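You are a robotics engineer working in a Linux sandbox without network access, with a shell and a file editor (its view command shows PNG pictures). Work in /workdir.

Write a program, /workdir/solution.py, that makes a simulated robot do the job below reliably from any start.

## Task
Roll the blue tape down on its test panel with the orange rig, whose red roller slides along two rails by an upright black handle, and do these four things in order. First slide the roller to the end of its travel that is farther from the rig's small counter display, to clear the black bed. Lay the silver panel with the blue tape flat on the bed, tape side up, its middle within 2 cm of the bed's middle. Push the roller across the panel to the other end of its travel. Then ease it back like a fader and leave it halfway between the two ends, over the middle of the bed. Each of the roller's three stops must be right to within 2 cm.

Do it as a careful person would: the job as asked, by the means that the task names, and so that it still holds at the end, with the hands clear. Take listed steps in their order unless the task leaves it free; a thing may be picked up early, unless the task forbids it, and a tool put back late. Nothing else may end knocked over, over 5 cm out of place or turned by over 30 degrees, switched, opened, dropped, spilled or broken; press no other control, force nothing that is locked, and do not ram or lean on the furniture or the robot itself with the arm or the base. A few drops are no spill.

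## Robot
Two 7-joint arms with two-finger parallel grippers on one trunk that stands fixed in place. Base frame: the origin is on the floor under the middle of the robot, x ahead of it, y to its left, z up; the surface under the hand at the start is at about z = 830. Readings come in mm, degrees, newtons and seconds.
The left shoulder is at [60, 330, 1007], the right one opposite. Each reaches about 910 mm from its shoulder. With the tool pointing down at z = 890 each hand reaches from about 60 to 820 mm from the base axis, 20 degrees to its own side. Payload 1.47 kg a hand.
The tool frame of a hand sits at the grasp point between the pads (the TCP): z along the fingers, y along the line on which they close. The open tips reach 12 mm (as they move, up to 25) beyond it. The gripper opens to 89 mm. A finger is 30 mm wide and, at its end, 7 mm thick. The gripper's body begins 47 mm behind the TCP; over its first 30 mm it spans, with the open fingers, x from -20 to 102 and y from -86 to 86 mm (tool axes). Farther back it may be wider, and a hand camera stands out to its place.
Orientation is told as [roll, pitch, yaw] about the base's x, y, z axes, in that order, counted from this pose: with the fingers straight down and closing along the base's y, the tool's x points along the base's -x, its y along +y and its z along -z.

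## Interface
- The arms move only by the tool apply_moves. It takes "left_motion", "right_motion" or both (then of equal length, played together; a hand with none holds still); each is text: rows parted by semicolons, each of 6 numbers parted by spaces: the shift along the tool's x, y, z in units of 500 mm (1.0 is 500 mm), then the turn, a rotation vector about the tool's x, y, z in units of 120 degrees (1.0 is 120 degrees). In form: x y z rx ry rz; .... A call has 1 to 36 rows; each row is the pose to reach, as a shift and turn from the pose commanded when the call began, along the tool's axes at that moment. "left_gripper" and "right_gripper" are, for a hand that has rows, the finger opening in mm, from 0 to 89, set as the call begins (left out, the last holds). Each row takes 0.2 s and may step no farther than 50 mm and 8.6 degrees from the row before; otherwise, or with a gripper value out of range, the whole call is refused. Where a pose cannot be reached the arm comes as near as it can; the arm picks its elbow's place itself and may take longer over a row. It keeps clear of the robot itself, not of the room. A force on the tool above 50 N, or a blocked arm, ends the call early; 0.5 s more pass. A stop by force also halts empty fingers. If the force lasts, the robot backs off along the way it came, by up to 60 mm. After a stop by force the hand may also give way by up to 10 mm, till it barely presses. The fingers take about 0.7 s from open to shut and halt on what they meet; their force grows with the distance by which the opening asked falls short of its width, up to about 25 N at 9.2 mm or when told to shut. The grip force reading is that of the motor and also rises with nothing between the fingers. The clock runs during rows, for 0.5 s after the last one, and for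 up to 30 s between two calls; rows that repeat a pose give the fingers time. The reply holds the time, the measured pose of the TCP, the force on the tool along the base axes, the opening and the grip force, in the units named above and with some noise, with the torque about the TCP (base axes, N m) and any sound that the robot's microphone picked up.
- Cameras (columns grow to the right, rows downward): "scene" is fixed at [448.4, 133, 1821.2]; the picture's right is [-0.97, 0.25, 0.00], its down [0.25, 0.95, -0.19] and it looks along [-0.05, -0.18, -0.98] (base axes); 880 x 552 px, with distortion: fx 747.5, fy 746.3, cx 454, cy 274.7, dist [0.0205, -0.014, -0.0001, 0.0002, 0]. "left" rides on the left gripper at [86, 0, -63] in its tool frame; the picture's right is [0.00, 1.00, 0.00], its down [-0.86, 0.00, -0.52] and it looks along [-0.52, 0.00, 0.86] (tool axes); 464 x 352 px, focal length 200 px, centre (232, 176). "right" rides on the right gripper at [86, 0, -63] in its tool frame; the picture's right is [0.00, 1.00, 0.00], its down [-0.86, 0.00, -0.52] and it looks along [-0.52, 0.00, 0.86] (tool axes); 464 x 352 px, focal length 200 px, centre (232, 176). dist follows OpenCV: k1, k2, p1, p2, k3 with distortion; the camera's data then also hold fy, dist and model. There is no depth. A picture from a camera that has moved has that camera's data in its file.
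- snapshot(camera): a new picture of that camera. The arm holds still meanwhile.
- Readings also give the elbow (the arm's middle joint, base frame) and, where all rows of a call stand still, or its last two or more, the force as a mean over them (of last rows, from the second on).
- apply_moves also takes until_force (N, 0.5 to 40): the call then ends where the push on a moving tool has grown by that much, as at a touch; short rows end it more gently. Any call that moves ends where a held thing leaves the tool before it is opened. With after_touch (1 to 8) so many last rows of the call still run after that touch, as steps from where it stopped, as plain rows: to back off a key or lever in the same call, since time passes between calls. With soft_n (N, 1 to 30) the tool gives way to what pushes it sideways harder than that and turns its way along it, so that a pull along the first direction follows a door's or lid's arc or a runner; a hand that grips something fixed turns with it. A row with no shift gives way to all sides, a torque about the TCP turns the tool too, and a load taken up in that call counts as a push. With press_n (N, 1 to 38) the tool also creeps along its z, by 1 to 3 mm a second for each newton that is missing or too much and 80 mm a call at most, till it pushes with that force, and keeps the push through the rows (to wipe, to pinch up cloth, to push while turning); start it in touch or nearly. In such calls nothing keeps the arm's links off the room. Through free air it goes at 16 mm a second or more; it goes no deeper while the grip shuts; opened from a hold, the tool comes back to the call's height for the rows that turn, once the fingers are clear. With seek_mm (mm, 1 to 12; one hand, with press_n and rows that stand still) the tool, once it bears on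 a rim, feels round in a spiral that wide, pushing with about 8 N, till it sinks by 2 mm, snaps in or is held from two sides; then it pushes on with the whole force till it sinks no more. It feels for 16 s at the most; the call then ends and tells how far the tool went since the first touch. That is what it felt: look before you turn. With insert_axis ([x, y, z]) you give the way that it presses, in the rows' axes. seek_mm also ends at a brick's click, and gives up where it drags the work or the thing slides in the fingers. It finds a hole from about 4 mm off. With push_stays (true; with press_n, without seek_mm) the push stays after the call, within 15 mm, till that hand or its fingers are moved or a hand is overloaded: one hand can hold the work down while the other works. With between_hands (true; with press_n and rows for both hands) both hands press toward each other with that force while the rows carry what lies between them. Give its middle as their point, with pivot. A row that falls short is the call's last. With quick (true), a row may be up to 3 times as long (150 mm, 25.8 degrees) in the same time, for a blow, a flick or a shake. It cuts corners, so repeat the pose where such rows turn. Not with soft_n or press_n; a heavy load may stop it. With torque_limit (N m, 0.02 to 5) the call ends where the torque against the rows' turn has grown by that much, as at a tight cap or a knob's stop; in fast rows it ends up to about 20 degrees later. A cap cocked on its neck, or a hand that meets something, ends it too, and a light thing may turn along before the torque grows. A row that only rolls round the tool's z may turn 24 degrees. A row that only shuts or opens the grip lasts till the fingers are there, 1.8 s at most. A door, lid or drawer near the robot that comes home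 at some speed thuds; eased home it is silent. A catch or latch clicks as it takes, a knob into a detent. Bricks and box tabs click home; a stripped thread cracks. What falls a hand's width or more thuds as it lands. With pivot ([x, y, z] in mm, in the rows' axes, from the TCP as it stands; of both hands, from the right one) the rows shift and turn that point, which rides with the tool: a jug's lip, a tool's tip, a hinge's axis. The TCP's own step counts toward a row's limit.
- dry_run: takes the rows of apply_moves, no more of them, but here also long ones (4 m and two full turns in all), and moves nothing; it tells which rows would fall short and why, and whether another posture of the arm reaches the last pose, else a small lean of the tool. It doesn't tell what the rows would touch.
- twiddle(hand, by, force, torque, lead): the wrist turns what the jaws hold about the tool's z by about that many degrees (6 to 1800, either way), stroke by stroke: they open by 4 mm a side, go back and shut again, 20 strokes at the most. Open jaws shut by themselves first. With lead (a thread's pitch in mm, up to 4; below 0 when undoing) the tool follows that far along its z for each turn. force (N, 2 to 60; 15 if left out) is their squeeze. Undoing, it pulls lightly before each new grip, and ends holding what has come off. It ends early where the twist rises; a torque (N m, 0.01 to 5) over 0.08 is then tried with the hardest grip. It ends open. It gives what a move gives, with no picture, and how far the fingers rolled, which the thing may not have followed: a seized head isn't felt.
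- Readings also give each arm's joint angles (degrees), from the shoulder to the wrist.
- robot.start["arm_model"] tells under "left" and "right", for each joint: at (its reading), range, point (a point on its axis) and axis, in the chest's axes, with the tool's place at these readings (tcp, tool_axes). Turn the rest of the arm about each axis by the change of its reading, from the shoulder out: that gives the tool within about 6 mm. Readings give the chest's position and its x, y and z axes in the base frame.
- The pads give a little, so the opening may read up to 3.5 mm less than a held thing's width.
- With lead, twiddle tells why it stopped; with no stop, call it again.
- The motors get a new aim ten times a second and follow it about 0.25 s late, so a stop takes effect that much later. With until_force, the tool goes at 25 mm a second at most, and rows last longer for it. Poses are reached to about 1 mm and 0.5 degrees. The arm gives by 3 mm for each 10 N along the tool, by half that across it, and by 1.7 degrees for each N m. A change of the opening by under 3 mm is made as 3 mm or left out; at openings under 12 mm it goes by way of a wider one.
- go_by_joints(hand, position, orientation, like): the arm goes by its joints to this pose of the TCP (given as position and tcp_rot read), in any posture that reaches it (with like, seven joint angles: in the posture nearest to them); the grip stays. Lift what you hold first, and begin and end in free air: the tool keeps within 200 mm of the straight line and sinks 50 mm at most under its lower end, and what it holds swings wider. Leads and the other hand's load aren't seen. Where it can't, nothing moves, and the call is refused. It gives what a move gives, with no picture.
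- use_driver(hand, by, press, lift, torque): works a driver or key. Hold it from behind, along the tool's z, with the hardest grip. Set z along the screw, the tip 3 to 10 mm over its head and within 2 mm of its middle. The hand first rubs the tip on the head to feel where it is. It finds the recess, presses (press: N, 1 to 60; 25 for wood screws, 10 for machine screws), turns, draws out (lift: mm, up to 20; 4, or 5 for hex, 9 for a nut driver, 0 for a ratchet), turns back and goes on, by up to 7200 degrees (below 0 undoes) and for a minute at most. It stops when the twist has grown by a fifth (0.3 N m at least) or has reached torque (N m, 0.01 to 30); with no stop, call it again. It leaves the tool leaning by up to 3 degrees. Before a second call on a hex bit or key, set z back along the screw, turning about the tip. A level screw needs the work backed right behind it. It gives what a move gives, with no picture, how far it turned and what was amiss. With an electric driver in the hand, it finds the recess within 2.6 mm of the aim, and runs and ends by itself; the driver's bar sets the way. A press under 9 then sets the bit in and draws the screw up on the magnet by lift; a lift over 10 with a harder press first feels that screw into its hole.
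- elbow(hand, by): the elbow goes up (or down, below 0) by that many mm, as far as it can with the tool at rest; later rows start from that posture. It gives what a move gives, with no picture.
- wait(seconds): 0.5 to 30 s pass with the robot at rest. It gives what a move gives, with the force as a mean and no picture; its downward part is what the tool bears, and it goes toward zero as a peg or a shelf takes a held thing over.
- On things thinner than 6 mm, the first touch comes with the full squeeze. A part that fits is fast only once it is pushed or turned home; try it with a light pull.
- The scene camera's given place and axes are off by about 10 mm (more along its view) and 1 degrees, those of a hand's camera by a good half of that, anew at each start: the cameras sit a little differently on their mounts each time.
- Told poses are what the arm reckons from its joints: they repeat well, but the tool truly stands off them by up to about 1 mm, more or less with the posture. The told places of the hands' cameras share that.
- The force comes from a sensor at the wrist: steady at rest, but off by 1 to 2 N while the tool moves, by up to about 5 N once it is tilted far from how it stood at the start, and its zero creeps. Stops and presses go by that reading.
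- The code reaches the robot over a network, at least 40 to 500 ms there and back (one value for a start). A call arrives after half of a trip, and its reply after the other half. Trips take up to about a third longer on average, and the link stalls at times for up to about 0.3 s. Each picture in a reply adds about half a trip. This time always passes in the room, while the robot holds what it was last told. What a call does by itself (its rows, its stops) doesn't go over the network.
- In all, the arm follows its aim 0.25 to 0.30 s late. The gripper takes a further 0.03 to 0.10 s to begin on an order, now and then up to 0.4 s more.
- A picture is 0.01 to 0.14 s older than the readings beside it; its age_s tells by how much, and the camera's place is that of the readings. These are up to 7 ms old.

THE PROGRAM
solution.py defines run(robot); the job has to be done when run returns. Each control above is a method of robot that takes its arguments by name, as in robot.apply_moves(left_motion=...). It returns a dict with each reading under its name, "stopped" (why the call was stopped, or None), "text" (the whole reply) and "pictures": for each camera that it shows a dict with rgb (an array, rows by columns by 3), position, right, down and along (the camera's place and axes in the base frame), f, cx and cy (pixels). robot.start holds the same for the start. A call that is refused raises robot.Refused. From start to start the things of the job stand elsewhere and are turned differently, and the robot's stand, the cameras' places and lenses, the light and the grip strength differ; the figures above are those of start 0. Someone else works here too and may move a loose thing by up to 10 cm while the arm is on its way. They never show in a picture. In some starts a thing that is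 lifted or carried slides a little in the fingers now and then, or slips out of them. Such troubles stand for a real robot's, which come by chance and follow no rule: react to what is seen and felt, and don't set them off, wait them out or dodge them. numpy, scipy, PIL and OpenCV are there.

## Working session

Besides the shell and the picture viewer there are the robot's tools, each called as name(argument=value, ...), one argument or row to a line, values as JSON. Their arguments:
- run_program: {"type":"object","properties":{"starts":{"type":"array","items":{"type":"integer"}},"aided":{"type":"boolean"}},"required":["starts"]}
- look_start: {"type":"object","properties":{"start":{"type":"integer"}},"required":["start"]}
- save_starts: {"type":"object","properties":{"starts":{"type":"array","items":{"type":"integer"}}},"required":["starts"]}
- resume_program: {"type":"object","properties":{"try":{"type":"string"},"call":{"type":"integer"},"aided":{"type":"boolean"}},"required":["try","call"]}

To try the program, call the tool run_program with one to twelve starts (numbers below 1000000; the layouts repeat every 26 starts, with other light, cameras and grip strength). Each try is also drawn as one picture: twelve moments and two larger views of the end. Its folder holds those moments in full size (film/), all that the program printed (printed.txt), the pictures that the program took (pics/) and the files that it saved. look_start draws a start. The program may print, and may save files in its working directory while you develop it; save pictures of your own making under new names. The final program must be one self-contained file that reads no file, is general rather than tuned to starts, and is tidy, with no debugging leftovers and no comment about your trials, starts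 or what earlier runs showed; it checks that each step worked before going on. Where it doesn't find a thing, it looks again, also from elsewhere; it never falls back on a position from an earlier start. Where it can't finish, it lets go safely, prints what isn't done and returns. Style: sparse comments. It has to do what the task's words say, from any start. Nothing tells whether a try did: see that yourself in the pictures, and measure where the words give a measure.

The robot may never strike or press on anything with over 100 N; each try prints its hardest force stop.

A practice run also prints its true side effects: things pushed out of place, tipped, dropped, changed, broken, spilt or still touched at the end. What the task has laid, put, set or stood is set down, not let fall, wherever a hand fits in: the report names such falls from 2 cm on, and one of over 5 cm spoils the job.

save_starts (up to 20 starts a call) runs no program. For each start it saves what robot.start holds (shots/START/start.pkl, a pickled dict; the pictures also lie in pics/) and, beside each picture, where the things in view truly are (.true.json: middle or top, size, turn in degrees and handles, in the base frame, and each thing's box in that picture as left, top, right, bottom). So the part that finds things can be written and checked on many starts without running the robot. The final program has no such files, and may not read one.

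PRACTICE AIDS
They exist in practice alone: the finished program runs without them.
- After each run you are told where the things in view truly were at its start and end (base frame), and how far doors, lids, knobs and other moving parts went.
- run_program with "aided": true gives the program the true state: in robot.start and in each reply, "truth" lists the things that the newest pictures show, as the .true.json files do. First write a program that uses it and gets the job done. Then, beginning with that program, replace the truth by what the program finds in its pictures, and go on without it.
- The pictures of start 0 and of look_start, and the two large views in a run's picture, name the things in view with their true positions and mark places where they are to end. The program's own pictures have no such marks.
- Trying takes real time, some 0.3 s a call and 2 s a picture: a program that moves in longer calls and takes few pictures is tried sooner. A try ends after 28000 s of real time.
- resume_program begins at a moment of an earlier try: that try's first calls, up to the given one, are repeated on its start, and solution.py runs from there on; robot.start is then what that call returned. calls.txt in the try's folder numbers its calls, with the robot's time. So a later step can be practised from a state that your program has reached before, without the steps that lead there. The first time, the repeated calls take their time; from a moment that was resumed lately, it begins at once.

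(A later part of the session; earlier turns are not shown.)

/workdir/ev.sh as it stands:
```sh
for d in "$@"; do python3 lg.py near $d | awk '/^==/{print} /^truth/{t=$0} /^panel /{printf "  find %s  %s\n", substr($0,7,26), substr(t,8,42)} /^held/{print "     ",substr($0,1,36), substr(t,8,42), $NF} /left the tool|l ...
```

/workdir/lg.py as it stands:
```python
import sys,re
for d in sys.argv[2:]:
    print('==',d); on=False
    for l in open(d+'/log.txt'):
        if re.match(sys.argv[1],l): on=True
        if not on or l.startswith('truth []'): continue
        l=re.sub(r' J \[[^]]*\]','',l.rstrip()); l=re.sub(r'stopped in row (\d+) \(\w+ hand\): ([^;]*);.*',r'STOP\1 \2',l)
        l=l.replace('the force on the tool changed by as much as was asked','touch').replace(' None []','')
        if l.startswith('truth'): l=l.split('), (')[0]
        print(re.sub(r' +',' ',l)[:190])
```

run_program(
  starts=[227,230,231,221,233,234,235,236,238,240,243,246],
  aided=true,
)

```text
start 227: the program ran to its end; ended at 136 s after 72 calls; force stops 0; side effects: none; picture: runs/015_start227/film.png
truly, at the start (base frame, mm): roll-down rig handle middle [593.0, -130.0, 947.0], slid to 170.0 (shut 0.0, open 240.0); taped test panel middle [495.0, 279.0, 831.0], turned -89.0 degrees; roll-down rig bed top [530.0, -80.0, 855.0], turned -90.0 degrees; roll-down rig fork middle [530.0, -130.0, 937.0], slid to -0.0 (shut 0.0, open 12.0); roll-down rig roller middle [530.0, -130.0, 897.0], turned to -0.0 degrees (shut 0.0, open 360.0)
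truly, at the end (base frame, mm): roll-down rig handle middle [593.0, -78.0, 947.0], slid to 118.0 (shut 0.0, open 240.0); taped test panel middle [529.0, -81.0, 856.0], turned -90.0 degrees; roll-down rig bed top [530.0, -80.0, 855.0], turned -90.0 degrees; roll-down rig fork middle [530.0, -78.0, 938.0], slid to 1.0 (shut 0.0, open 12.0)
truly, parts that move: roll-down rig handle slides from 0 (shut) to 240 (open) mm: 170 at the start, -0 to 240 on the way, 118 at the end; roll-down rig fork slides from 0 (shut) to 12 (open) mm: -0 at the start, -0 to 1 on the way, 1 at the end; roll-down rig roller turns from 0 (shut) to 360 (open) degrees: -0 at the start, -0 to 213.2 on the way, 106.1 at the end; second goods-in bench drawer slides from 0 (shut) to 360 (open) mm: 0 at the start, 0 to 0 on the way, 0 at the end; first goods-in bench drawer slides from 0 (shut) to 360 (open) mm: 0 at the start, 0 to 0 on the way, 0 at the end; bench vice jaw slides from 0 (shut) to 80 (open) mm: 0 at the start, 0 to 0 on the way, 0 at the end

start 230: the program ran to its end; ended at 297 s after 164 calls; force stops 0; side effects: none; picture: runs/015_start230/film.png
truly, at the start (base frame, mm): roll-down rig handle middle [593.0, -130.0, 947.0], slid to 170.0 (shut 0.0, open 240.0); taped test panel middle [502.0, 227.0, 831.0], turned -89.0 degrees; roll-down rig bed top [530.0, -80.0, 855.0], turned -90.0 degrees; roll-down rig fork middle [530.0, -130.0, 937.0], slid to -0.0 (shut 0.0, open 12.0); roll-down rig roller middle [530.0, -130.0, 897.0], turned to -0.0 degrees (shut 0.0, open 360.0)
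truly, at the end (base frame, mm): roll-down rig handle middle [593.0, -80.0, 947.0], slid to 120.3 (shut 0.0, open 240.0); taped test panel middle [531.0, -81.0, 856.0], turned -91.0 degrees; roll-down rig bed top [530.0, -80.0, 855.0], turned -90.0 degrees; roll-down rig fork middle [530.0, -80.0, 938.0], slid to 1.0 (shut 0.0, open 12.0)
truly, parts that move: roll-down rig handle slides from 0 (shut) to 240 (open) mm: 170 at the start, -0 to 240 on the way, 120.3 at the end; roll-down rig fork slides from 0 (shut) to 12 (open) mm: -0 at the start, -0 to 1 on the way, 1 at the end; roll-down rig roller turns from 0 (shut) to 360 (open) degrees: -0 at the start, -0 to 211.1 on the way, 106.8 at the end; second goods-in bench drawer slides from 0 (shut) to 360 (open) mm: 0 at the start, 0 to 0 on the way, 0 at the end; bench vice jaw slides from 0 (shut) to 80 (open) mm: 0 at the start, 0 to 0 on the way, 0 at the end

start 231: the program ran to its end; ended at 176 s after 91 calls; force stops 0; side effects: none; picture: runs/015_start231/film.png
truly, at the start (base frame, mm): roll-down rig handle middle [593.0, -130.0, 947.0], slid to 170.0 (shut 0.0, open 240.0); taped test panel middle [501.0, 302.0, 831.0], turned -89.0 degrees; roll-down rig bed top [530.0, -80.0, 855.0], turned -90.0 degrees; roll-down rig fork middle [530.0, -130.0, 937.0], slid to -0.0 (shut 0.0, open 12.0); roll-down rig roller middle [530.0, -130.0, 897.0], turned to -0.0 degrees (shut 0.0, open 360.0)
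truly, at the end (base frame, mm): roll-down rig handle middle [593.0, -78.0, 947.0], slid to 118.3 (shut 0.0, open 240.0); taped test panel middle [527.0, -80.0, 856.0], turned -90.0 degrees; roll-down rig bed top [530.0, -80.0, 855.0], turned -90.0 degrees; roll-down rig fork middle [530.0, -78.0, 938.0], slid to 1.0 (shut 0.0, open 12.0)
truly, parts that move: roll-down rig handle slides from 0 (shut) to 240 (open) mm: 170 at the start, -0 to 240 on the way, 118.3 at the end; roll-down rig fork slides from 0 (shut) to 12 (open) mm: -0 at the start, -0 to 1 on the way, 1 at the end; roll-down rig roller turns from 0 (shut) to 360 (open) degrees: -0 at the start, -0 to 213.1 on the way, 107.6 at the end; second goods-in bench drawer slides from 0 (shut) to 360 (open) mm: 0 at the start, 0 to 0 on the way, 0 at the end; first goods-in bench drawer slides from 0 (shut) to 360 (open) mm: 0 at the start, 0 to 0 on the way, 0 at the end; bench vice jaw slides from 0 (shut) to 80 (open) mm: 0 at the start, 0 to 0 on the way, 0 at the end; bench vice screw bar turns from 0 (shut) to 200 (open) degrees: 0 at the start, 0 to 0 on the way, 0 at the end

start 221: the program ran to its end; ended at 145 s after 72 calls; force stops 0; side effects: none; picture: runs/015_start221/film.png
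truly, at the start (base frame, mm): roll-down rig handle middle [593.0, -180.0, 947.0], slid to 170.0 (shut 0.0, open 240.0); taped test panel middle [365.0, 255.0, 831.0], turned -89.0 degrees; roll-down rig bed top [530.0, -130.0, 855.0], turned -90.0 degrees; roll-down rig fork middle [530.0, -180.0, 937.0], slid to -0.0 (shut 0.0, open 12.0); roll-down rig roller middle [530.0, -180.0, 897.0], turned to -0.0 degrees (shut 0.0, open 360.0)
truly, at the end (base frame, mm): roll-down rig handle middle [593.0, -131.0, 947.0], slid to 120.5 (shut 0.0, open 240.0); taped test panel middle [530.0, -130.0, 856.0], turned -90.0 degrees; roll-down rig bed top [530.0, -130.0, 855.0], turned -90.0 degrees; roll-down rig fork middle [530.0, -131.0, 938.0], slid to 1.0 (shut 0.0, open 12.0); roll-down rig roller middle [530.0, -131.0, 898.0], turned to 107.8 degrees (shut 0.0, open 360.0); bench vice jaw middle [355.0, 630.0, 900.0], slid to 0.0 (shut 0.0, open 80.0)
truly, parts that move: roll-down rig handle slides from 0 (shut) to 240 (open) mm: 170 at the start, -0 to 240 on the way, 120.5 at the end; roll-down rig fork slides from 0 (shut) to 12 (open) mm: -0 at the start, -0 to 1 on the way, 1 at the end; roll-down rig roller turns from 0 (shut) to 360 (open) degrees: -0 at the start, -0 to 210.3 on the way, 107.8 at the end; bench vice jaw slides from 0 (shut) to 80 (open) mm: 0 at the start, 0 to 0 on the way, 0 at the end; second goods-in bench drawer slides from 0 (shut) to 360 (open) mm: 0 at the start, 0 to 0 on the way, 0 at the end; bench vice screw bar turns from 0 (shut) to 200 (open) degrees: 0 at the start, 0 to 0 on the way, 0 at the end

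start 233: the program ran to its end; ended at 137 s after 72 calls; force stops 0; side effects: none; picture: runs/015_start233/film.png
truly, at the start (base frame, mm): roll-down rig handle middle [643.0, -230.0, 947.0], slid to 170.0 (shut 0.0, open 240.0); taped test panel middle [540.0, 109.0, 831.0], turned -89.0 degrees; roll-down rig bed top [580.0, -180.0, 855.0], turned -90.0 degrees; roll-down rig fork middle [580.0, -230.0, 937.0], slid to -0.0 (shut 0.0, open 12.0); roll-down rig roller middle [580.0, -230.0, 897.0], turned to -0.0 degrees (shut 0.0, open 360.0)
truly, at the end (base frame, mm): roll-down rig handle middle [643.0, -178.0, 947.0], slid to 117.7 (shut 0.0, open 240.0); taped test panel middle [579.0, -180.0, 856.0], turned -90.0 degrees; roll-down rig bed top [580.0, -180.0, 855.0], turned -90.0 degrees; roll-down rig fork middle [580.0, -178.0, 938.0], slid to 1.0 (shut 0.0, open 12.0); roll-down rig roller middle [580.0, -178.0, 898.0], turned to 109.4 degrees (shut 0.0, open 360.0); taped test panel middle [598.0, 450.0, 831.0], turned -90.0 degrees
truly, parts that move: roll-down rig handle slides from 0 (shut) to 240 (open) mm: 170 at the start, -0 to 240 on the way, 117.7 at the end; roll-down rig fork slides from 0 (shut) to 12 (open) mm: -0 at the start, -0 to 1 on the way, 1 at the end; roll-down rig roller turns from 0 (shut) to 360 (open) degrees: -0 at the start, -0 to 215.3 on the way, 109.4 at the end; second goods-in bench drawer slides from 0 (shut) to 360 (open) mm: 0 at the start, 0 to 0 on the way, 0 at the end

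start 234: the program ran to its end; ended at 143 s after 86 calls; force stops 0; side effects: none; picture: runs/015_start234/film.png
truly, at the start (base frame, mm): roll-down rig handle middle [593.0, -180.0, 947.0], slid to 170.0 (shut 0.0, open 240.0); taped test panel middle [434.0, 169.0, 831.0], turned -89.0 degrees; roll-down rig bed top [530.0, -130.0, 855.0], turned -90.0 degrees; roll-down rig fork middle [530.0, -180.0, 937.0], slid to -0.0 (shut 0.0, open 12.0); roll-down rig roller middle [530.0, -180.0, 897.0], turned to -0.0 degrees (shut 0.0, open 360.0)
truly, at the end (base frame, mm): roll-down rig handle middle [593.0, -128.0, 947.0], slid to 118.0 (shut 0.0, open 240.0); taped test panel middle [530.0, -130.0, 856.0], turned -90.0 degrees; roll-down rig bed top [530.0, -130.0, 855.0], turned -90.0 degrees; roll-down rig fork middle [530.0, -128.0, 938.0], slid to 1.0 (shut 0.0, open 12.0); roll-down rig roller middle [530.0, -128.0, 898.0], turned to 109.2 degrees (shut 0.0, open 360.0); taped test panel middle [543.0, 500.0, 831.0], turned -90.0 degrees
truly, parts that move: roll-down rig handle slides from 0 (shut) to 240 (open) mm: 170 at the start, -0 to 240 on the way, 118 at the end; roll-down rig fork slides from 0 (shut) to 12 (open) mm: -0 at the start, -0 to 1 on the way, 1 at the end; roll-down rig roller turns from 0 (shut) to 360 (open) degrees: -0 at the start, -0 to 215.2 on the way, 109.2 at the end; second goods-in bench drawer slides from 0 (shut) to 360 (open) mm: 0 at the start, 0 to 0 on the way, 0 at the end; first goods-in bench drawer slides from 0 (shut) to 360 (open) mm: 0 at the start, 0 to 0 on the way, 0 at the end

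start 235: the program ran to its end; ended at 148 s after 79 calls; force stops 0; side effects: none; picture: runs/015_start235/film.png
truly, at the start (base frame, mm): roll-down rig handle middle [543.0, -130.0, 947.0], slid to 170.0 (shut 0.0, open 240.0); taped test panel middle [396.0, 232.0, 831.0], turned -89.0 degrees; roll-down rig bed top [480.0, -80.0, 855.0], turned -90.0 degrees; roll-down rig fork middle [480.0, -130.0, 937.0], slid to -0.0 (shut 0.0, open 12.0); roll-down rig roller middle [480.0, -130.0, 897.0], turned to -0.0 degrees (shut 0.0, open 360.0)
truly, at the end (base frame, mm): roll-down rig handle middle [543.0, -78.0, 947.0], slid to 118.1 (shut 0.0, open 240.0); taped test panel middle [480.0, -80.0, 856.0], turned -90.0 degrees; roll-down rig bed top [480.0, -80.0, 855.0], turned -90.0 degrees; roll-down rig fork middle [480.0, -78.0, 938.0], slid to 1.0 (shut 0.0, open 12.0); roll-down rig roller middle [480.0, -78.0, 898.0], turned to 108.5 degrees (shut 0.0, open 360.0)
truly, parts that move: roll-down rig handle slides from 0 (shut) to 240 (open) mm: 170 at the start, -0 to 240 on the way, 118.1 at the end; roll-down rig fork slides from 0 (shut) to 12 (open) mm: -0 at the start, -0 to 1 on the way, 1 at the end; roll-down rig roller turns from 0 (shut) to 360 (open) degrees: -0 at the start, -0 to 213.7 on the way, 108.5 at the end; second goods-in bench drawer slides from 0 (shut) to 360 (open) mm: 0 at the start, 0 to 0 on the way, 0 at the end; first goods-in bench drawer slides from 0 (shut) to 360 (open) mm: 0 at the start, 0 to 0 on the way, 0 at the end

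start 236: the program ran to its end; ended at 143 s after 72 calls; force stops 0; side effects: none; picture: runs/015_start236/film.png
truly, at the start (base frame, mm): roll-down rig handle middle [593.0, -180.0, 947.0], slid to 170.0 (shut 0.0, open 240.0); taped test panel middle [389.0, 183.0, 831.0], turned -89.0 degrees; roll-down rig bed top [530.0, -130.0, 855.0], turned -90.0 degrees; roll-down rig fork middle [530.0, -180.0, 937.0], slid to -0.0 (shut 0.0, open 12.0); roll-down rig roller middle [530.0, -180.0, 897.0], turned to -0.0 degrees (shut 0.0, open 360.0)
truly, at the end (base frame, mm): roll-down rig handle middle [593.0, -130.0, 947.0], slid to 119.9 (shut 0.0, open 240.0); taped test panel middle [530.0, -131.0, 856.0], turned -90.0 degrees; roll-down rig bed top [530.0, -130.0, 855.0], turned -90.0 degrees; roll-down rig fork middle [530.0, -130.0, 938.0], slid to 1.1 (shut 0.0, open 12.0); roll-down rig roller middle [530.0, -130.0, 898.0], turned to 111.9 degrees (shut 0.0, open 360.0)
truly, parts that move: roll-down rig handle slides from 0 (shut) to 240 (open) mm: 170 at the start, -0 to 240 on the way, 119.9 at the end; roll-down rig fork slides from 0 (shut) to 12 (open) mm: -0 at the start, -0 to 1.1 on the way, 1.1 at the end; roll-down rig roller turns from 0 (shut) to 360 (open) degrees: -0 at the start, -0 to 216.1 on the way, 111.9 at the end; second goods-in bench drawer slides from 0 (shut) to 360 (open) mm: 0 at the start, 0 to 0 on the way, 0 at the end; first goods-in bench drawer slides from 0 (shut) to 360 (open) mm: 0 at the start, 0 to 0 on the way, 0 at the end; bench vice jaw slides from 0 (shut) to 80 (open) mm: 0 at the start, 0 to 0 on the way, 0 at the end

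start 238: the program ran to its end; ended at 162 s after 79 calls; force stops 0; side effects: none; picture: runs/015_start238/film.png
truly, at the start (base frame, mm): roll-down rig handle middle [693.0, -180.0, 947.0], slid to 170.0 (shut 0.0, open 240.0); taped test panel middle [610.0, 212.0, 831.0], turned -89.0 degrees; roll-down rig bed top [630.0, -130.0, 855.0], turned -90.0 degrees; roll-down rig fork middle [630.0, -180.0, 937.0], slid to -0.0 (shut 0.0, open 12.0); roll-down rig roller middle [630.0, -180.0, 897.0], turned to -0.0 degrees (shut 0.0, open 360.0)
truly, at the end (base frame, mm): roll-down rig handle middle [693.0, -130.0, 947.0], slid to 119.7 (shut 0.0, open 240.0); taped test panel middle [630.0, -131.0, 856.0], turned -90.0 degrees; roll-down rig bed top [630.0, -130.0, 855.0], turned -90.0 degrees; bench vice jaw middle [455.0, 630.0, 900.0], slid to 0.0 (shut 0.0, open 80.0); bench vice screw bar middle [380.0, 630.0, 876.0], turned to 0.0 degrees (shut 0.0, open 200.0)
truly, parts that move: roll-down rig handle slides from 0 (shut) to 240 (open) mm: 170 at the start, -0 to 240 on the way, 119.7 at the end; roll-down rig fork slides from 0 (shut) to 12 (open) mm: -0 at the start, -0 to 1 on the way, 1 at the end; roll-down rig roller turns from 0 (shut) to 360 (open) degrees: -0 at the start, -0 to 213 on the way, 108 at the end; bench vice jaw slides from 0 (shut) to 80 (open) mm: 0 at the start, 0 to 0 on the way, 0 at the end; bench vice screw bar turns from 0 (shut) to 200 (open) degrees: 0 at the start, 0 to 0 on the way, 0 at the end; second goods-in bench drawer slides from 0 (shut) to 360 (open) mm: 0 at the start, 0 to 0 on the way, 0 at the end; first goods-in bench drawer slides from 0 (shut) to 360 (open) mm: 0 at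 the start, 0 to 0 on the way, 0 at the end

start 240: the program ran to its end; ended at 161 s after 85 calls; force stops 0; side effects: none; picture: runs/015_start240/film.png
truly, at the start (base frame, mm): roll-down rig handle middle [593.0, -180.0, 947.0], slid to 170.0 (shut 0.0, open 240.0); taped test panel middle [445.0, 133.0, 831.0], turned -90.0 degrees; roll-down rig bed top [530.0, -130.0, 855.0], turned -90.0 degrees; roll-down rig fork middle [530.0, -180.0, 937.0], slid to -0.0 (shut 0.0, open 12.0); roll-down rig roller middle [530.0, -180.0, 897.0], turned to -0.0 degrees (shut 0.0, open 360.0)
truly, at the end (base frame, mm): roll-down rig handle middle [593.0, -128.0, 947.0], slid to 118.0 (shut 0.0, open 240.0); taped test panel middle [530.0, -130.0, 856.0], turned -90.0 degrees; roll-down rig bed top [530.0, -130.0, 855.0], turned -90.0 degrees; roll-down rig fork middle [530.0, -128.0, 938.0], slid to 1.0 (shut 0.0, open 12.0); roll-down rig roller middle [530.0, -128.0, 898.0], turned to 107.4 degrees (shut 0.0, open 360.0)
truly, parts that move: roll-down rig handle slides from 0 (shut) to 240 (open) mm: 170 at the start, -0 to 240 on the way, 118 at the end; roll-down rig fork slides from 0 (shut) to 12 (open) mm: -0 at the start, -0 to 1 on the way, 1 at the end; roll-down rig roller turns from 0 (shut) to 360 (open) degrees: -0 at the start, -0 to 212.5 on the way, 107.4 at the end; second goods-in bench drawer slides from 0 (shut) to 360 (open) mm: 0 at the start, 0 to 0 on the way, 0 at the end; first goods-in bench drawer slides from 0 (shut) to 360 (open) mm: 0 at the start, 0 to 0 on the way, 0 at the end

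start 243: the program ran to its end; ended at 128 s after 72 calls; force stops 0; side effects: none; picture: runs/015_start243/film.png
truly, at the start (base frame, mm): roll-down rig handle middle [643.0, -130.0, 947.0], slid to 170.0 (shut 0.0, open 240.0); taped test panel middle [520.0, 224.0, 831.0], turned -89.0 degrees; roll-down rig bed top [580.0, -80.0, 855.0], turned -90.0 degrees; roll-down rig fork middle [580.0, -130.0, 937.0], slid to -0.0 (shut 0.0, open 12.0); roll-down rig roller middle [580.0, -130.0, 897.0], turned to -0.0 degrees (shut 0.0, open 360.0)
truly, at the end (base frame, mm): roll-down rig handle middle [643.0, -79.0, 947.0], slid to 118.9 (shut 0.0, open 240.0); taped test panel middle [580.0, -84.0, 856.0], turned -90.0 degrees; roll-down rig bed top [580.0, -80.0, 855.0], turned -90.0 degrees
truly, parts that move: roll-down rig handle slides from 0 (shut) to 240 (open) mm: 170 at the start, -0 to 240 on the way, 118.9 at the end; roll-down rig fork slides from 0 (shut) to 12 (open) mm: -0 at the start, -0 to 0.9 on the way, 0.9 at the end; roll-down rig roller turns from 0 (shut) to 360 (open) degrees: -0 at the start, -0 to 213.5 on the way, 103 at the end; second goods-in bench drawer slides from 0 (shut) to 360 (open) mm: 0 at the start, 0 to 0 on the way, 0 at the end; first goods-in bench drawer slides from 0 (shut) to 360 (open) mm: 0 at the start, 0 to 0 on the way, 0 at the end

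start 246: the program ran to its end; ended at 175 s after 102 calls; force stops 0; side effects: none; picture: runs/015_start246/film.png
truly, at the start (base frame, mm): roll-down rig handle middle [593.0, -130.0, 947.0], slid to 170.0 (shut 0.0, open 240.0); taped test panel middle [511.0, 228.0, 831.0], turned -89.0 degrees; roll-down rig bed top [530.0, -80.0, 855.0], turned -90.0 degrees; roll-down rig fork middle [530.0, -130.0, 937.0], slid to -0.0 (shut 0.0, open 12.0); roll-down rig roller middle [530.0, -130.0, 897.0], turned to -0.0 degrees (shut 0.0, open 360.0)
truly, at the end (base frame, mm): roll-down rig handle middle [593.0, -80.0, 947.0], slid to 120.4 (shut 0.0, open 240.0); taped test panel middle [530.0, -80.0, 856.0], turned -89.0 degrees; roll-down rig bed top [530.0, -80.0, 855.0], turned -90.0 degrees; roll-down rig fork middle [530.0, -80.0, 938.0], slid to 1.1 (shut 0.0, open 12.0)
truly, parts that move: roll-down rig handle slides from 0 (shut) to 240 (open) mm: 170 at the start, -0 to 240 on the way, 120.4 at the end; roll-down rig fork slides from 0 (shut) to 12 (open) mm: -0 at the start, -0 to 1.1 on the way, 1.1 at the end; roll-down rig roller turns from 0 (shut) to 360 (open) degrees: -0 at the start, -0 to 213.4 on the way, 111.9 at the end; second goods-in bench drawer slides from 0 (shut) to 360 (open) mm: 0 at the start, 0 to 0 on the way, 0 at the end
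```

```bash
cd /workdir && ls && cat build.sh && wc -l vision.py consts.py motion.py && bash ev.sh runs/015_start230 | head -60
```

```text
build.sh
consts.py
debuglog.py
ev.sh
harness_drop.py
lg.py
lib_explore.py
mont.py
motion.py
my
pics
runs
shots
solution.py
start0
stats.py
summ.py
t1.py
t2.py
t3.py
t4.py
t5.py
tri.py
vision.py
wire.py
zoom.py
#!/bin/bash
cd /workdir
if [ "$1" = final ]; then cat vision.py consts.py motion.py | grep -v '^ *LOG(' > solution.py
else cat vision.py consts.py debuglog.py motion.py $1 > solution.py; fi
python3 -c "import solution"
  262 vision.py
   39 consts.py
  345 motion.py
  646 total
== runs/015_start230
  find [-29.2 309.6 -22. ] 0.1435  ([502.0, 227.0, 831.0], -89.0, 0)]
      69.6 left [402. -77.9 863. ] -> [406.1 240.2 862.9] [-0.2, -0.1, 90.7] F [0.0, -0.3, 0.1] w 38.8 ff 0.1 STOP1 the held thing left the tool
  find [-116.2 323. -22. ] 1.0573  ([415.0, 242.0, 831.0], -89.0, 0)]
      95.6 left [402. -77.9 862.9] -> [405.2 104. 862.2] [0.1, -0.1, 90.0] F [0.4, -0.4, 0.0] w 38.8 ff 0.1 STOP8 the held thing left the tool
  find [-125.3 247.7 -22. ] -0.10  ([406.0, 166.0, 831.0], -90.0, 0)]
      121.3 left [402. -77.9 863. ] -> [403.3 -22.3 863.1] [-0.1, 0.0, 89.5] F [-0.3, 0.0, -0.3] w 38.8 ff 0.0 STOP11 the held thing left the tool
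  find [-126.5 86.9 -22. ] -1.743  ([404.0, 8.0, 831.0], -91.0, 0)]
      145.1 left [402. -77.9 863. ] -> [401.9 -34.4 862.9] [0.2, -0.4, 88.8] F [0.0, -0.1, -0.1] w 38.8 ff 0.1 STOP3 the held thing left the tool
  find [-125.3 70.9 -22. ] -0.826  ([406.0, -8.0, 831.0], -91.0, 0)]
      169.0 left [402. -77.9 863.2] -> [401.7 -77.8 863.8] [0.1, 0.1, 89.1] F [-0.3, -0.1, 0.0] w 38.8 ff 0.0 STOP4 the held thing left the tool
  find [-128.7 17.7 -22. ] 0.0307  ([402.0, -61.0, 831.0], -90.0, 0)]
      held [-126.3 0.1 -11.8] -0.996765136 ([402.0, -79.0, 842.0], -90.0, 1)] False
      196.7 left [402. -77.7 887.9] -> [402.3 -77.9 889. ] [0.0, 0.0, 89.4] F [0.1, -0.4, -0.4] w 38.8 ff 0.0 STOP3 the held thing left the tool
  find [-128.6 0. -22. ] -0.82862  ([402.0, -79.0, 831.0], -91.0, 0)]
      held [-126.3 2. -11.4] -0.8569793701 ([402.0, -77.0, 842.0], -90.0, 0)] False
  find [-0. -1.9 3. ] -1.72242736  ([531.0, -81.0, 856.0], -91.0, 0)]
```

```bash
cd /workdir && cat consts.py motion.py
```

```text
# Tool axes: fingers down and closing along y, the same closing along x, and for the handle.
DOWN = np.diag([-1.0, 1.0, -1.0])
ACROSS = turn("z", 90) @ DOWN
HANDLE_AXES = turn("y", -30) @ DOWN

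SAFE_Z = 1110.0
HOME = {"left": ((360.0, 300.0, 1180.0), [30, -29, -15, 104, -7, 104, -163]),
        "right": ((330.0, -380.0, 1180.0), [55, -47, -31, 110, -24, 110, -156])}

# Places to look from, in the rig's frame.
FRONT_PLACES = [(-120, -20, 250), (-150, -90, 240), (-150, 50, 270)]
RIGHT_STATIONS = [((-110, -50, 260), turn("x", 25) @ turn("z", -80) @ DOWN),
                  ((-110, -20, 250), DOWN),
                  ((-130, -90, 290), turn("x", 15) @ turn("z", -60) @ DOWN),
                  ((-140, 30, 280), DOWN)]
LEFT_STATIONS = [((-110, 100, 250), DOWN),
                 ((-110, 60, 250), turn("x", -25) @ ACROSS),
                 ((-140, 110, 290), turn("x", -25) @ ACROSS),
                 ((-150, 140, 280), DOWN)]
CLOSE_STATION = ((-140, 70, 110), turn("x", -20) @ ACROSS)
PANEL_STATIONS = [((-130, 130, 250), turn("x", -15) @ ACROSS),
                  ((-100, 280, 250), turn("x", -10) @ ACROSS),
                  ((-150, 60, 250), turn("x", -25) @ ACROSS),
                  ((-120, 420, 280), ACROSS),
                  ((20, 380, 280), ACROSS),
                  ((-140, 0, 280), DOWN)]

LANE_X = -128.0
LEAN = 12.5
PINCH_OPENING, HOLD_OPENING, RELEASE_OPENING, DRAG_OPENING = 66.0, 39.0, 58.0, 30.0

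# Outlines for a pinch, from the panel's middle: the finger tips, and knuckles and camera above.
FINGER_OUTLINE = grid([-52, -33, 33, 52], [-18, 18], [0]).reshape(-1, 3)
HAND_OUTLINE = np.r_[grid(np.linspace(-80, 80, 5), [-25, 25], [0]).reshape(-1, 3),
                     grid([-30, 0, 30], [-108, -70], [0]).reshape(-1, 3)]

STEPS = ("clear the bed", "lay the panel", "roll across the panel", "leave the roller halfway")


class Unfinished(Exception):
    """The job cannot go on."""


def tip_reach(opening):
    """How far the finger tips stand beyond the TCP at this opening."""
    return np.interp(opening, (0, 30, 50, 60, 75, 89), (24.5, 25.2, 22.9, 21.2, 17.4, 12.3))


class Arm:
    def __init__(self, robot, side):
        self.robot, self.side = robot, side
        self.reading = robot.start
        self.camera = Camera(robot.start["pictures"][side])

    @property
    def position(self):
        return np.array(self.reading[self.side + "_position"], float)

    @property
    def axes(self):
        return turn("xyz", self.reading[self.side + "_tcp_rot"]) @ DOWN

    @property
    def opening(self):
        return self.reading[self.side + "_grip_width"]

    def look(self):
        reply = self.robot.snapshot(camera=self.side)
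        LOG("truth", [(t["centre"], t["yaw"], t["tilt"]) for t in reply.get("truth", []) if t["name"] == "taped test panel"])
        return View(self.camera, reply["pictures"][self.side])

    def move(self, position=None, axes=None, grip=None, step=40.0, hold=0, **options):
        """Go straight to a pose; tells whether the call was stopped on the way."""
        shift = np.zeros(3) if position is None else (position - self.position) @ self.axes
        twist = np.zeros(3) if axes is None else (
            Rotation.from_matrix(self.axes.T @ axes).as_rotvec(degrees=True))
        count = max(1, np.linalg.norm(shift) / step, np.linalg.norm(twist) / min(8.0, step / 3))
        count = min(int(np.ceil(count)), 36 - hold)
        shares = np.minimum(np.arange(1, count + hold + 1) / count, 1.0)
        rows = np.outer(shares, np.r_[shift / 500, twist / 120])
        options[self.side + "_motion"] = ";".join(" ".join(f"{v:.6f}" for v in r) for r in rows)
        if grip is not None:
            options[self.side + "_gripper"] = grip
        self.reading = self.robot.apply_moves(**options)
        LOG(self, position, options)
        return bool(self.reading["stopped"])

    def reach(self, position, axes=None, **options):
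        """Move through free air; tells whether the hand got there."""
        stopped = self.move(position, axes, **options)
        return not stopped and np.linalg.norm(self.position - position) < 5

    def is_at(self, position, axes):
        return (np.linalg.norm(position - self.position) < 5
                and np.allclose(axes, self.axes, atol=0.05))

        self.move(grip=opening, hold=3)

    def go_home(self):
        """Go above the bench's near edge, in the posture that the job is worked from."""
        position, joints = HOME[self.side]
        if self.position[2] < SAFE_Z - 20:
            self.move(np.r_[self.position[:2], SAFE_Z])
        if abs(np.subtract(self.reading[self.side + "_joint angles"], joints)).max() > 130:
            with suppress(self.robot.Refused):
                self.reading = self.robot.go_by_joints(
                    hand=self.side, position=list(position), orientation=[0, 0, 0], like=joints)
        if not self.is_at(position, DOWN):
            self.move(position, DOWN, grip=89)


class Job:
    def __init__(self, robot):
        self.robot = robot
        self.left, self.right = Arm(robot, "left"), Arm(robot, "right")
        self.views = [View(arm.camera, robot.start["pictures"][arm.side])
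                      for arm in (self.left, self.right)]
        self.rig = None
        self.clear_stop = None
        self.steps_done = 0

    def look_from(self, arm, place, axes):
        position, axes = self.rig.to_base(place), self.rig.axes @ axes
        if not arm.is_at(position, axes):
            arm.move(position, axes, grip=89)
        return arm.look()

    def search_views(self):
        """Pictures of the bench: those at hand, the fixed camera's, then sweeps from high up."""
        yield from self.views
        picture = self.robot.snapshot(camera="scene")["pictures"]["scene"]
        yield View(Camera(picture), picture)
        for arm, side in ((self.right, -1), (self.left, 1)):
            for x, y in ((350, 100), (450, 250), (350, 420)):
                arm.move((x, side * y, 1200.0), DOWN)
                yield arm.look()
            arm.go_home()

    def survey(self, arm, stations):
        """Measure the rig, and this hand's camera with it, from two sides."""
        fresh = []
        for station in stations:
            fresh.append(self.look_from(arm, *station))
            if len(fresh) < 2:
                continue
            rig, support = fit_rig(self.views + fresh, self.rig)
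            LOG("survey", rig.origin, rig.yaw, support, arm.camera.mount)
            if sum(count > 55 for count in support[-len(fresh):]) >= 2:
                self.rig = rig
                self.views += fresh
                return
        raise Unfinished("the rig's bed could not be measured")

    def inspect(self, read, what):
        """What read makes of the rig as the right hand sees it, from one place after another."""
        for place in FRONT_PLACES:
            result = read(self.look_from(self.right, place, DOWN), self.rig)
            LOG(what, result)
            if result is not None:
                return result
        raise Unfinished(f"{what} was not found")

    def find_rig(self):
        self.rig = next(filter(None, map(spot_rig, self.search_views())), None)
        if self.rig is None:
            raise Unfinished("the rig was not found")
        self.left.go_home()
        self.survey(self.right, RIGHT_STATIONS)
        self.clear_stop = -HALF_TRAVEL * self.inspect(find_counter, "the counter")

    def calibrate_left(self):
        self.survey(self.left, LEFT_STATIONS)
        self.views.append(self.look_from(self.left, *CLOSE_STATION))
        self.rig, _ = fit_rig(self.views, self.rig)
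        LOG("near", self.rig.origin, self.rig.yaw, _, self.left.camera.mount)

    def push_handle(self, start, goal):
        arm, axes = self.right, self.rig.axes @ HANDLE_AXES
        grasp = self.rig.to_base((HANDLE_X, start, HANDLE_Z))
        if not arm.reach(grasp - 90 * axes[:, 2], axes, grip=80):
            raise Unfinished("the handle is out of reach")
        if arm.reach(grasp, axes, until_force=10):
            arm.set_grip(0)
            if abs(arm.opening - HANDLE_WIDTH) < 8:
                # At an end of the travel, aim past it and let the stop be felt.
                aim = goal + np.sign(goal) * 22
                arm.move(self.rig.to_base((HANDLE_X, aim, HANDLE_Z)), axes, until_force=14)
            arm.set_grip(70)
        arm.move(arm.position - 90 * axes[:, 2], step=25)

    def slide_roller(self, goal):
        pushes = 0
        while abs((place := self.inspect(find_roller, "the roller")) - goal) > 9:
            if pushes == 4:
                raise Unfinished(f"the roller stays {abs(place - goal):.0f} mm off its stop")
            self.push_handle(place, goal)
            pushes += 1

    def find_panel(self):
        """The blue-taped panel, lying on the rig or on the bench."""
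        for station in PANEL_STATIONS:
            view = self.look_from(self.left, *station)
            for strip in find_tapes(view, BED_Z + PANEL_THICKNESS):
                if over_plate(self.rig.to_local(strip.origin)):
                    LOG("panel", self.rig.to_local(strip.origin), strip.yaw)
                    return strip
            for strip in find_tapes(view, TABLE_Z + PANEL_THICKNESS):
                x, y, _ = self.rig.to_local(strip.origin)
                if BENCH_X[0] < x < BENCH_X[1] and BENCH_Y[0] < y < BENCH_Y[1]:
                    LOG("panel", self.rig.to_local(strip.origin), strip.yaw)
                    return strip
        raise Unfinished("the panel with the blue tape was not found")

    def panel_stays(self):
        """Whether the tape is still seen in the middle of the bed."""
        middle = Frame(self.rig.origin + PANEL_THICKNESS * UP, self.rig.yaw)
        return any(tape_lies_at(self.look_from(self.right, place, DOWN), middle, 14)
                   for place in FRONT_PLACES)

    def holds_panel(self):
        return abs(self.left.opening - PANEL_WIDTH) < 5

    def can_pinch(self, panel):
        """Whether the fingers miss the plate, and the hand the rails and the roller."""
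        x, y, _ = self.rig.to_local(panel.to_base(HAND_OUTLINE)).T
        rails = (x > 45) & (abs(y) < PLATE_HALF_Y)
        roller = (x > -42) & (abs(y - self.clear_stop) < ROLLER_RADIUS + 5)
        plate = over_plate(self.rig.to_local(panel.to_base(FINGER_OUTLINE)))
        return not (rails.any() or roller.any() or plate.any())

    def free_place(self, panel):
        """The nearest place, away from the rig, where the panel can be pinched."""
        outward = np.sign(self.rig.to_local(panel.origin)[1])
        for distance in range(5, 200, 5):
            for way in (-self.rig.axes[:, 0], outward * self.rig.axes[:, 1]):
                if self.can_pinch(Frame(panel.origin + way * distance, panel.yaw)):
                    return Frame(panel.origin + way * (distance + 15), panel.yaw)
        raise Unfinished("there is no room to take the panel")

    def drag_panel(self, panel, goal):
        """Slide the panel under two finger tips, which press on it away from the roller."""
        arm, axes = self.left, panel.axes @ DOWN
        side = np.sign(self.rig.to_local(panel.origin)[1] - self.clear_stop)
        spot = np.array([0, 18 * side, tip_reach(DRAG_OPENING)])
        touch = panel.to_base(spot)
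        if (arm.reach(touch + 200 * UP, axes, grip=DRAG_OPENING)
                and arm.reach(touch + 50 * UP, axes, until_force=8)
                and arm.move(touch - 30 * UP, axes, step=4, until_force=3)):
            arm.move(hold=3, press_n=8)
            end = np.r_[goal.to_base(spot)[:2], arm.position[2]]
            arm.move(end, goal.axes @ DOWN, step=5, press_n=8)
        arm.move(np.r_[arm.position[:2], touch[2] + 200])

    def pick_panel(self, panel):
        """Pinch the panel by its long edges, with the finger tips on the bench."""
        arm = self.left
        level = TABLE_Z + tip_reach(PINCH_OPENING)
        for height, guard, drift in ((130, {}, 120), (15, {"until_force": 8}, 8)):
            above = np.r_[panel.origin[:2], level + height]
            if not arm.reach(above, panel.axes @ ACROSS, grip=PINCH_OPENING, **guard):
                return False
            panel = follow_tape(arm.look(), panel, drift)
            if panel is None or not self.can_pinch(panel):
                return False
            LOG("seen", panel.origin, panel.yaw)
        axes = panel.axes @ ACROSS
        arm.move(np.r_[panel.origin[:2], level + 7], axes, step=10, until_force=8)
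        touched = arm.move(np.r_[panel.origin[:2], level - 8], axes, step=4, until_force=3)
        if not touched or follow_tape(arm.look(), panel, 5) is None:
            return False
        # The tips reach farther as the jaws close, so the hand gives way upward meanwhile.
        arm.move(grip=HOLD_OPENING, hold=3, press_n=2)
        return self.holds_panel()

    def carry(self, place, axes, step=20, **options):
        there = self.left.reach(self.rig.to_base(place), axes, step=step, **options)
        return there and self.holds_panel()

    def carry_to_bed(self):
        """Carry the panel low, round the roller, until it hangs just over the bed's middle.

        The hand leans toward the robot there, or its knuckle would meet the upper rail.
        """
        arm, depth = self.left, tip_reach(PANEL_WIDTH)
        upright = self.rig.axes @ ACROSS
        x, y, z = self.rig.to_local(arm.position)
        low, away = z + 10, y + 15 * (y > PLATE_HALF_Y)
        if not (self.carry((x, y, low), None, step=4)
                and self.carry((LANE_X, away, low), None)
                and self.carry((LANE_X, 0, low), upright)):
            return
        grasped = Frame(arm.position - (depth - PANEL_THICKNESS) * UP, self.rig.yaw)
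        held = follow_tape(arm.look(), grasped, 25)
        if held is None:
            return
        along = -grasped.to_local(held.origin)[1]
        LOG("held", self.rig.to_local(held.origin), held.yaw, held is grasped)
        lean = turn("y", -LEAN) @ ACROSS
        middle = np.array([0, along, PANEL_WIDTH / 2 * np.sin(np.radians(LEAN))])
        landing = middle - depth * lean[:, 2]
        if (self.carry((LANE_X, along, depth + 10), upright, step=10)
                and self.carry((-35, along, depth + 10), upright)
                and self.carry(landing + (-15, 0, 8), self.rig.axes @ lean, step=10)):
            self.carry(landing + (0, 0, 6), self.rig.axes @ lean, until_force=5)

    def release_panel(self):
        """Set down what the left hand holds, let go, and rise clear of the rig."""
        arm = self.left
        if self.holds_panel():
            arm.move(arm.position - 50 * UP, step=4, until_force=3)
        if arm.opening < RELEASE_OPENING - 3:
            arm.set_grip(RELEASE_OPENING)
        x, y, z = self.rig.to_local(arm.position)
        if z > 120:
            return
        if abs(y) < PLATE_HALF_Y and x > -30:
            arm.move(self.rig.to_base((x - 8, y, z + 12)), step=6)
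            x = -50
        arm.move(self.rig.to_base((x, y, 130)))

    def lay_panel(self):
        for _ in range(25):
            panel = self.find_panel()
            x, y, z = self.rig.to_local(panel.origin)
            if z > 0:
                if np.hypot(x, y) < 8 and abs(panel.yaw - self.rig.yaw) < 5:
                    return
                self.drag_panel(panel, self.rig)
            elif not self.can_pinch(panel):
                self.drag_panel(panel, self.free_place(panel))
            else:
                if self.pick_panel(panel):
                    self.carry_to_bed()
                self.release_panel()
        raise Unfinished("the panel could not be laid on the bed")

    def roll_down(self):
        """The pass and the way back to the middle; tells whether the panel stayed in place."""
        for goal in (-self.clear_stop, 0.0):
            if not self.panel_stays():
                return False
            self.slide_roller(goal)
            self.steps_done += 1
        return self.panel_stays()

    def work(self):
        self.left.go_home()
        self.right.go_home()
        self.find_rig()
        for attempt in range(3):
            self.slide_roller(self.clear_stop)
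            self.steps_done = 1
            self.right.go_home()
            if attempt == 0:
                self.calibrate_left()
            self.lay_panel()
            self.steps_done = 2
            self.left.go_home()
            if self.roll_down():
                return
            self.steps_done = 0
        raise Unfinished("the panel does not stay in the middle of the bed")

    def withdraw(self):
        """Let go of everything and take both hands away."""
        if self.rig is not None:
            self.release_panel()
        if self.right.opening < 60:
            self.right.set_grip(70)
        self.left.go_home()
        self.right.go_home()


def run(robot):
    job = Job(robot)
    try:
        job.work()
    except (Unfinished, robot.Refused) as reason:
        print(f"Not done: {', '.join(STEPS[job.steps_done:])} ({reason})")
    with suppress(robot.Refused):
        job.withdraw()
```

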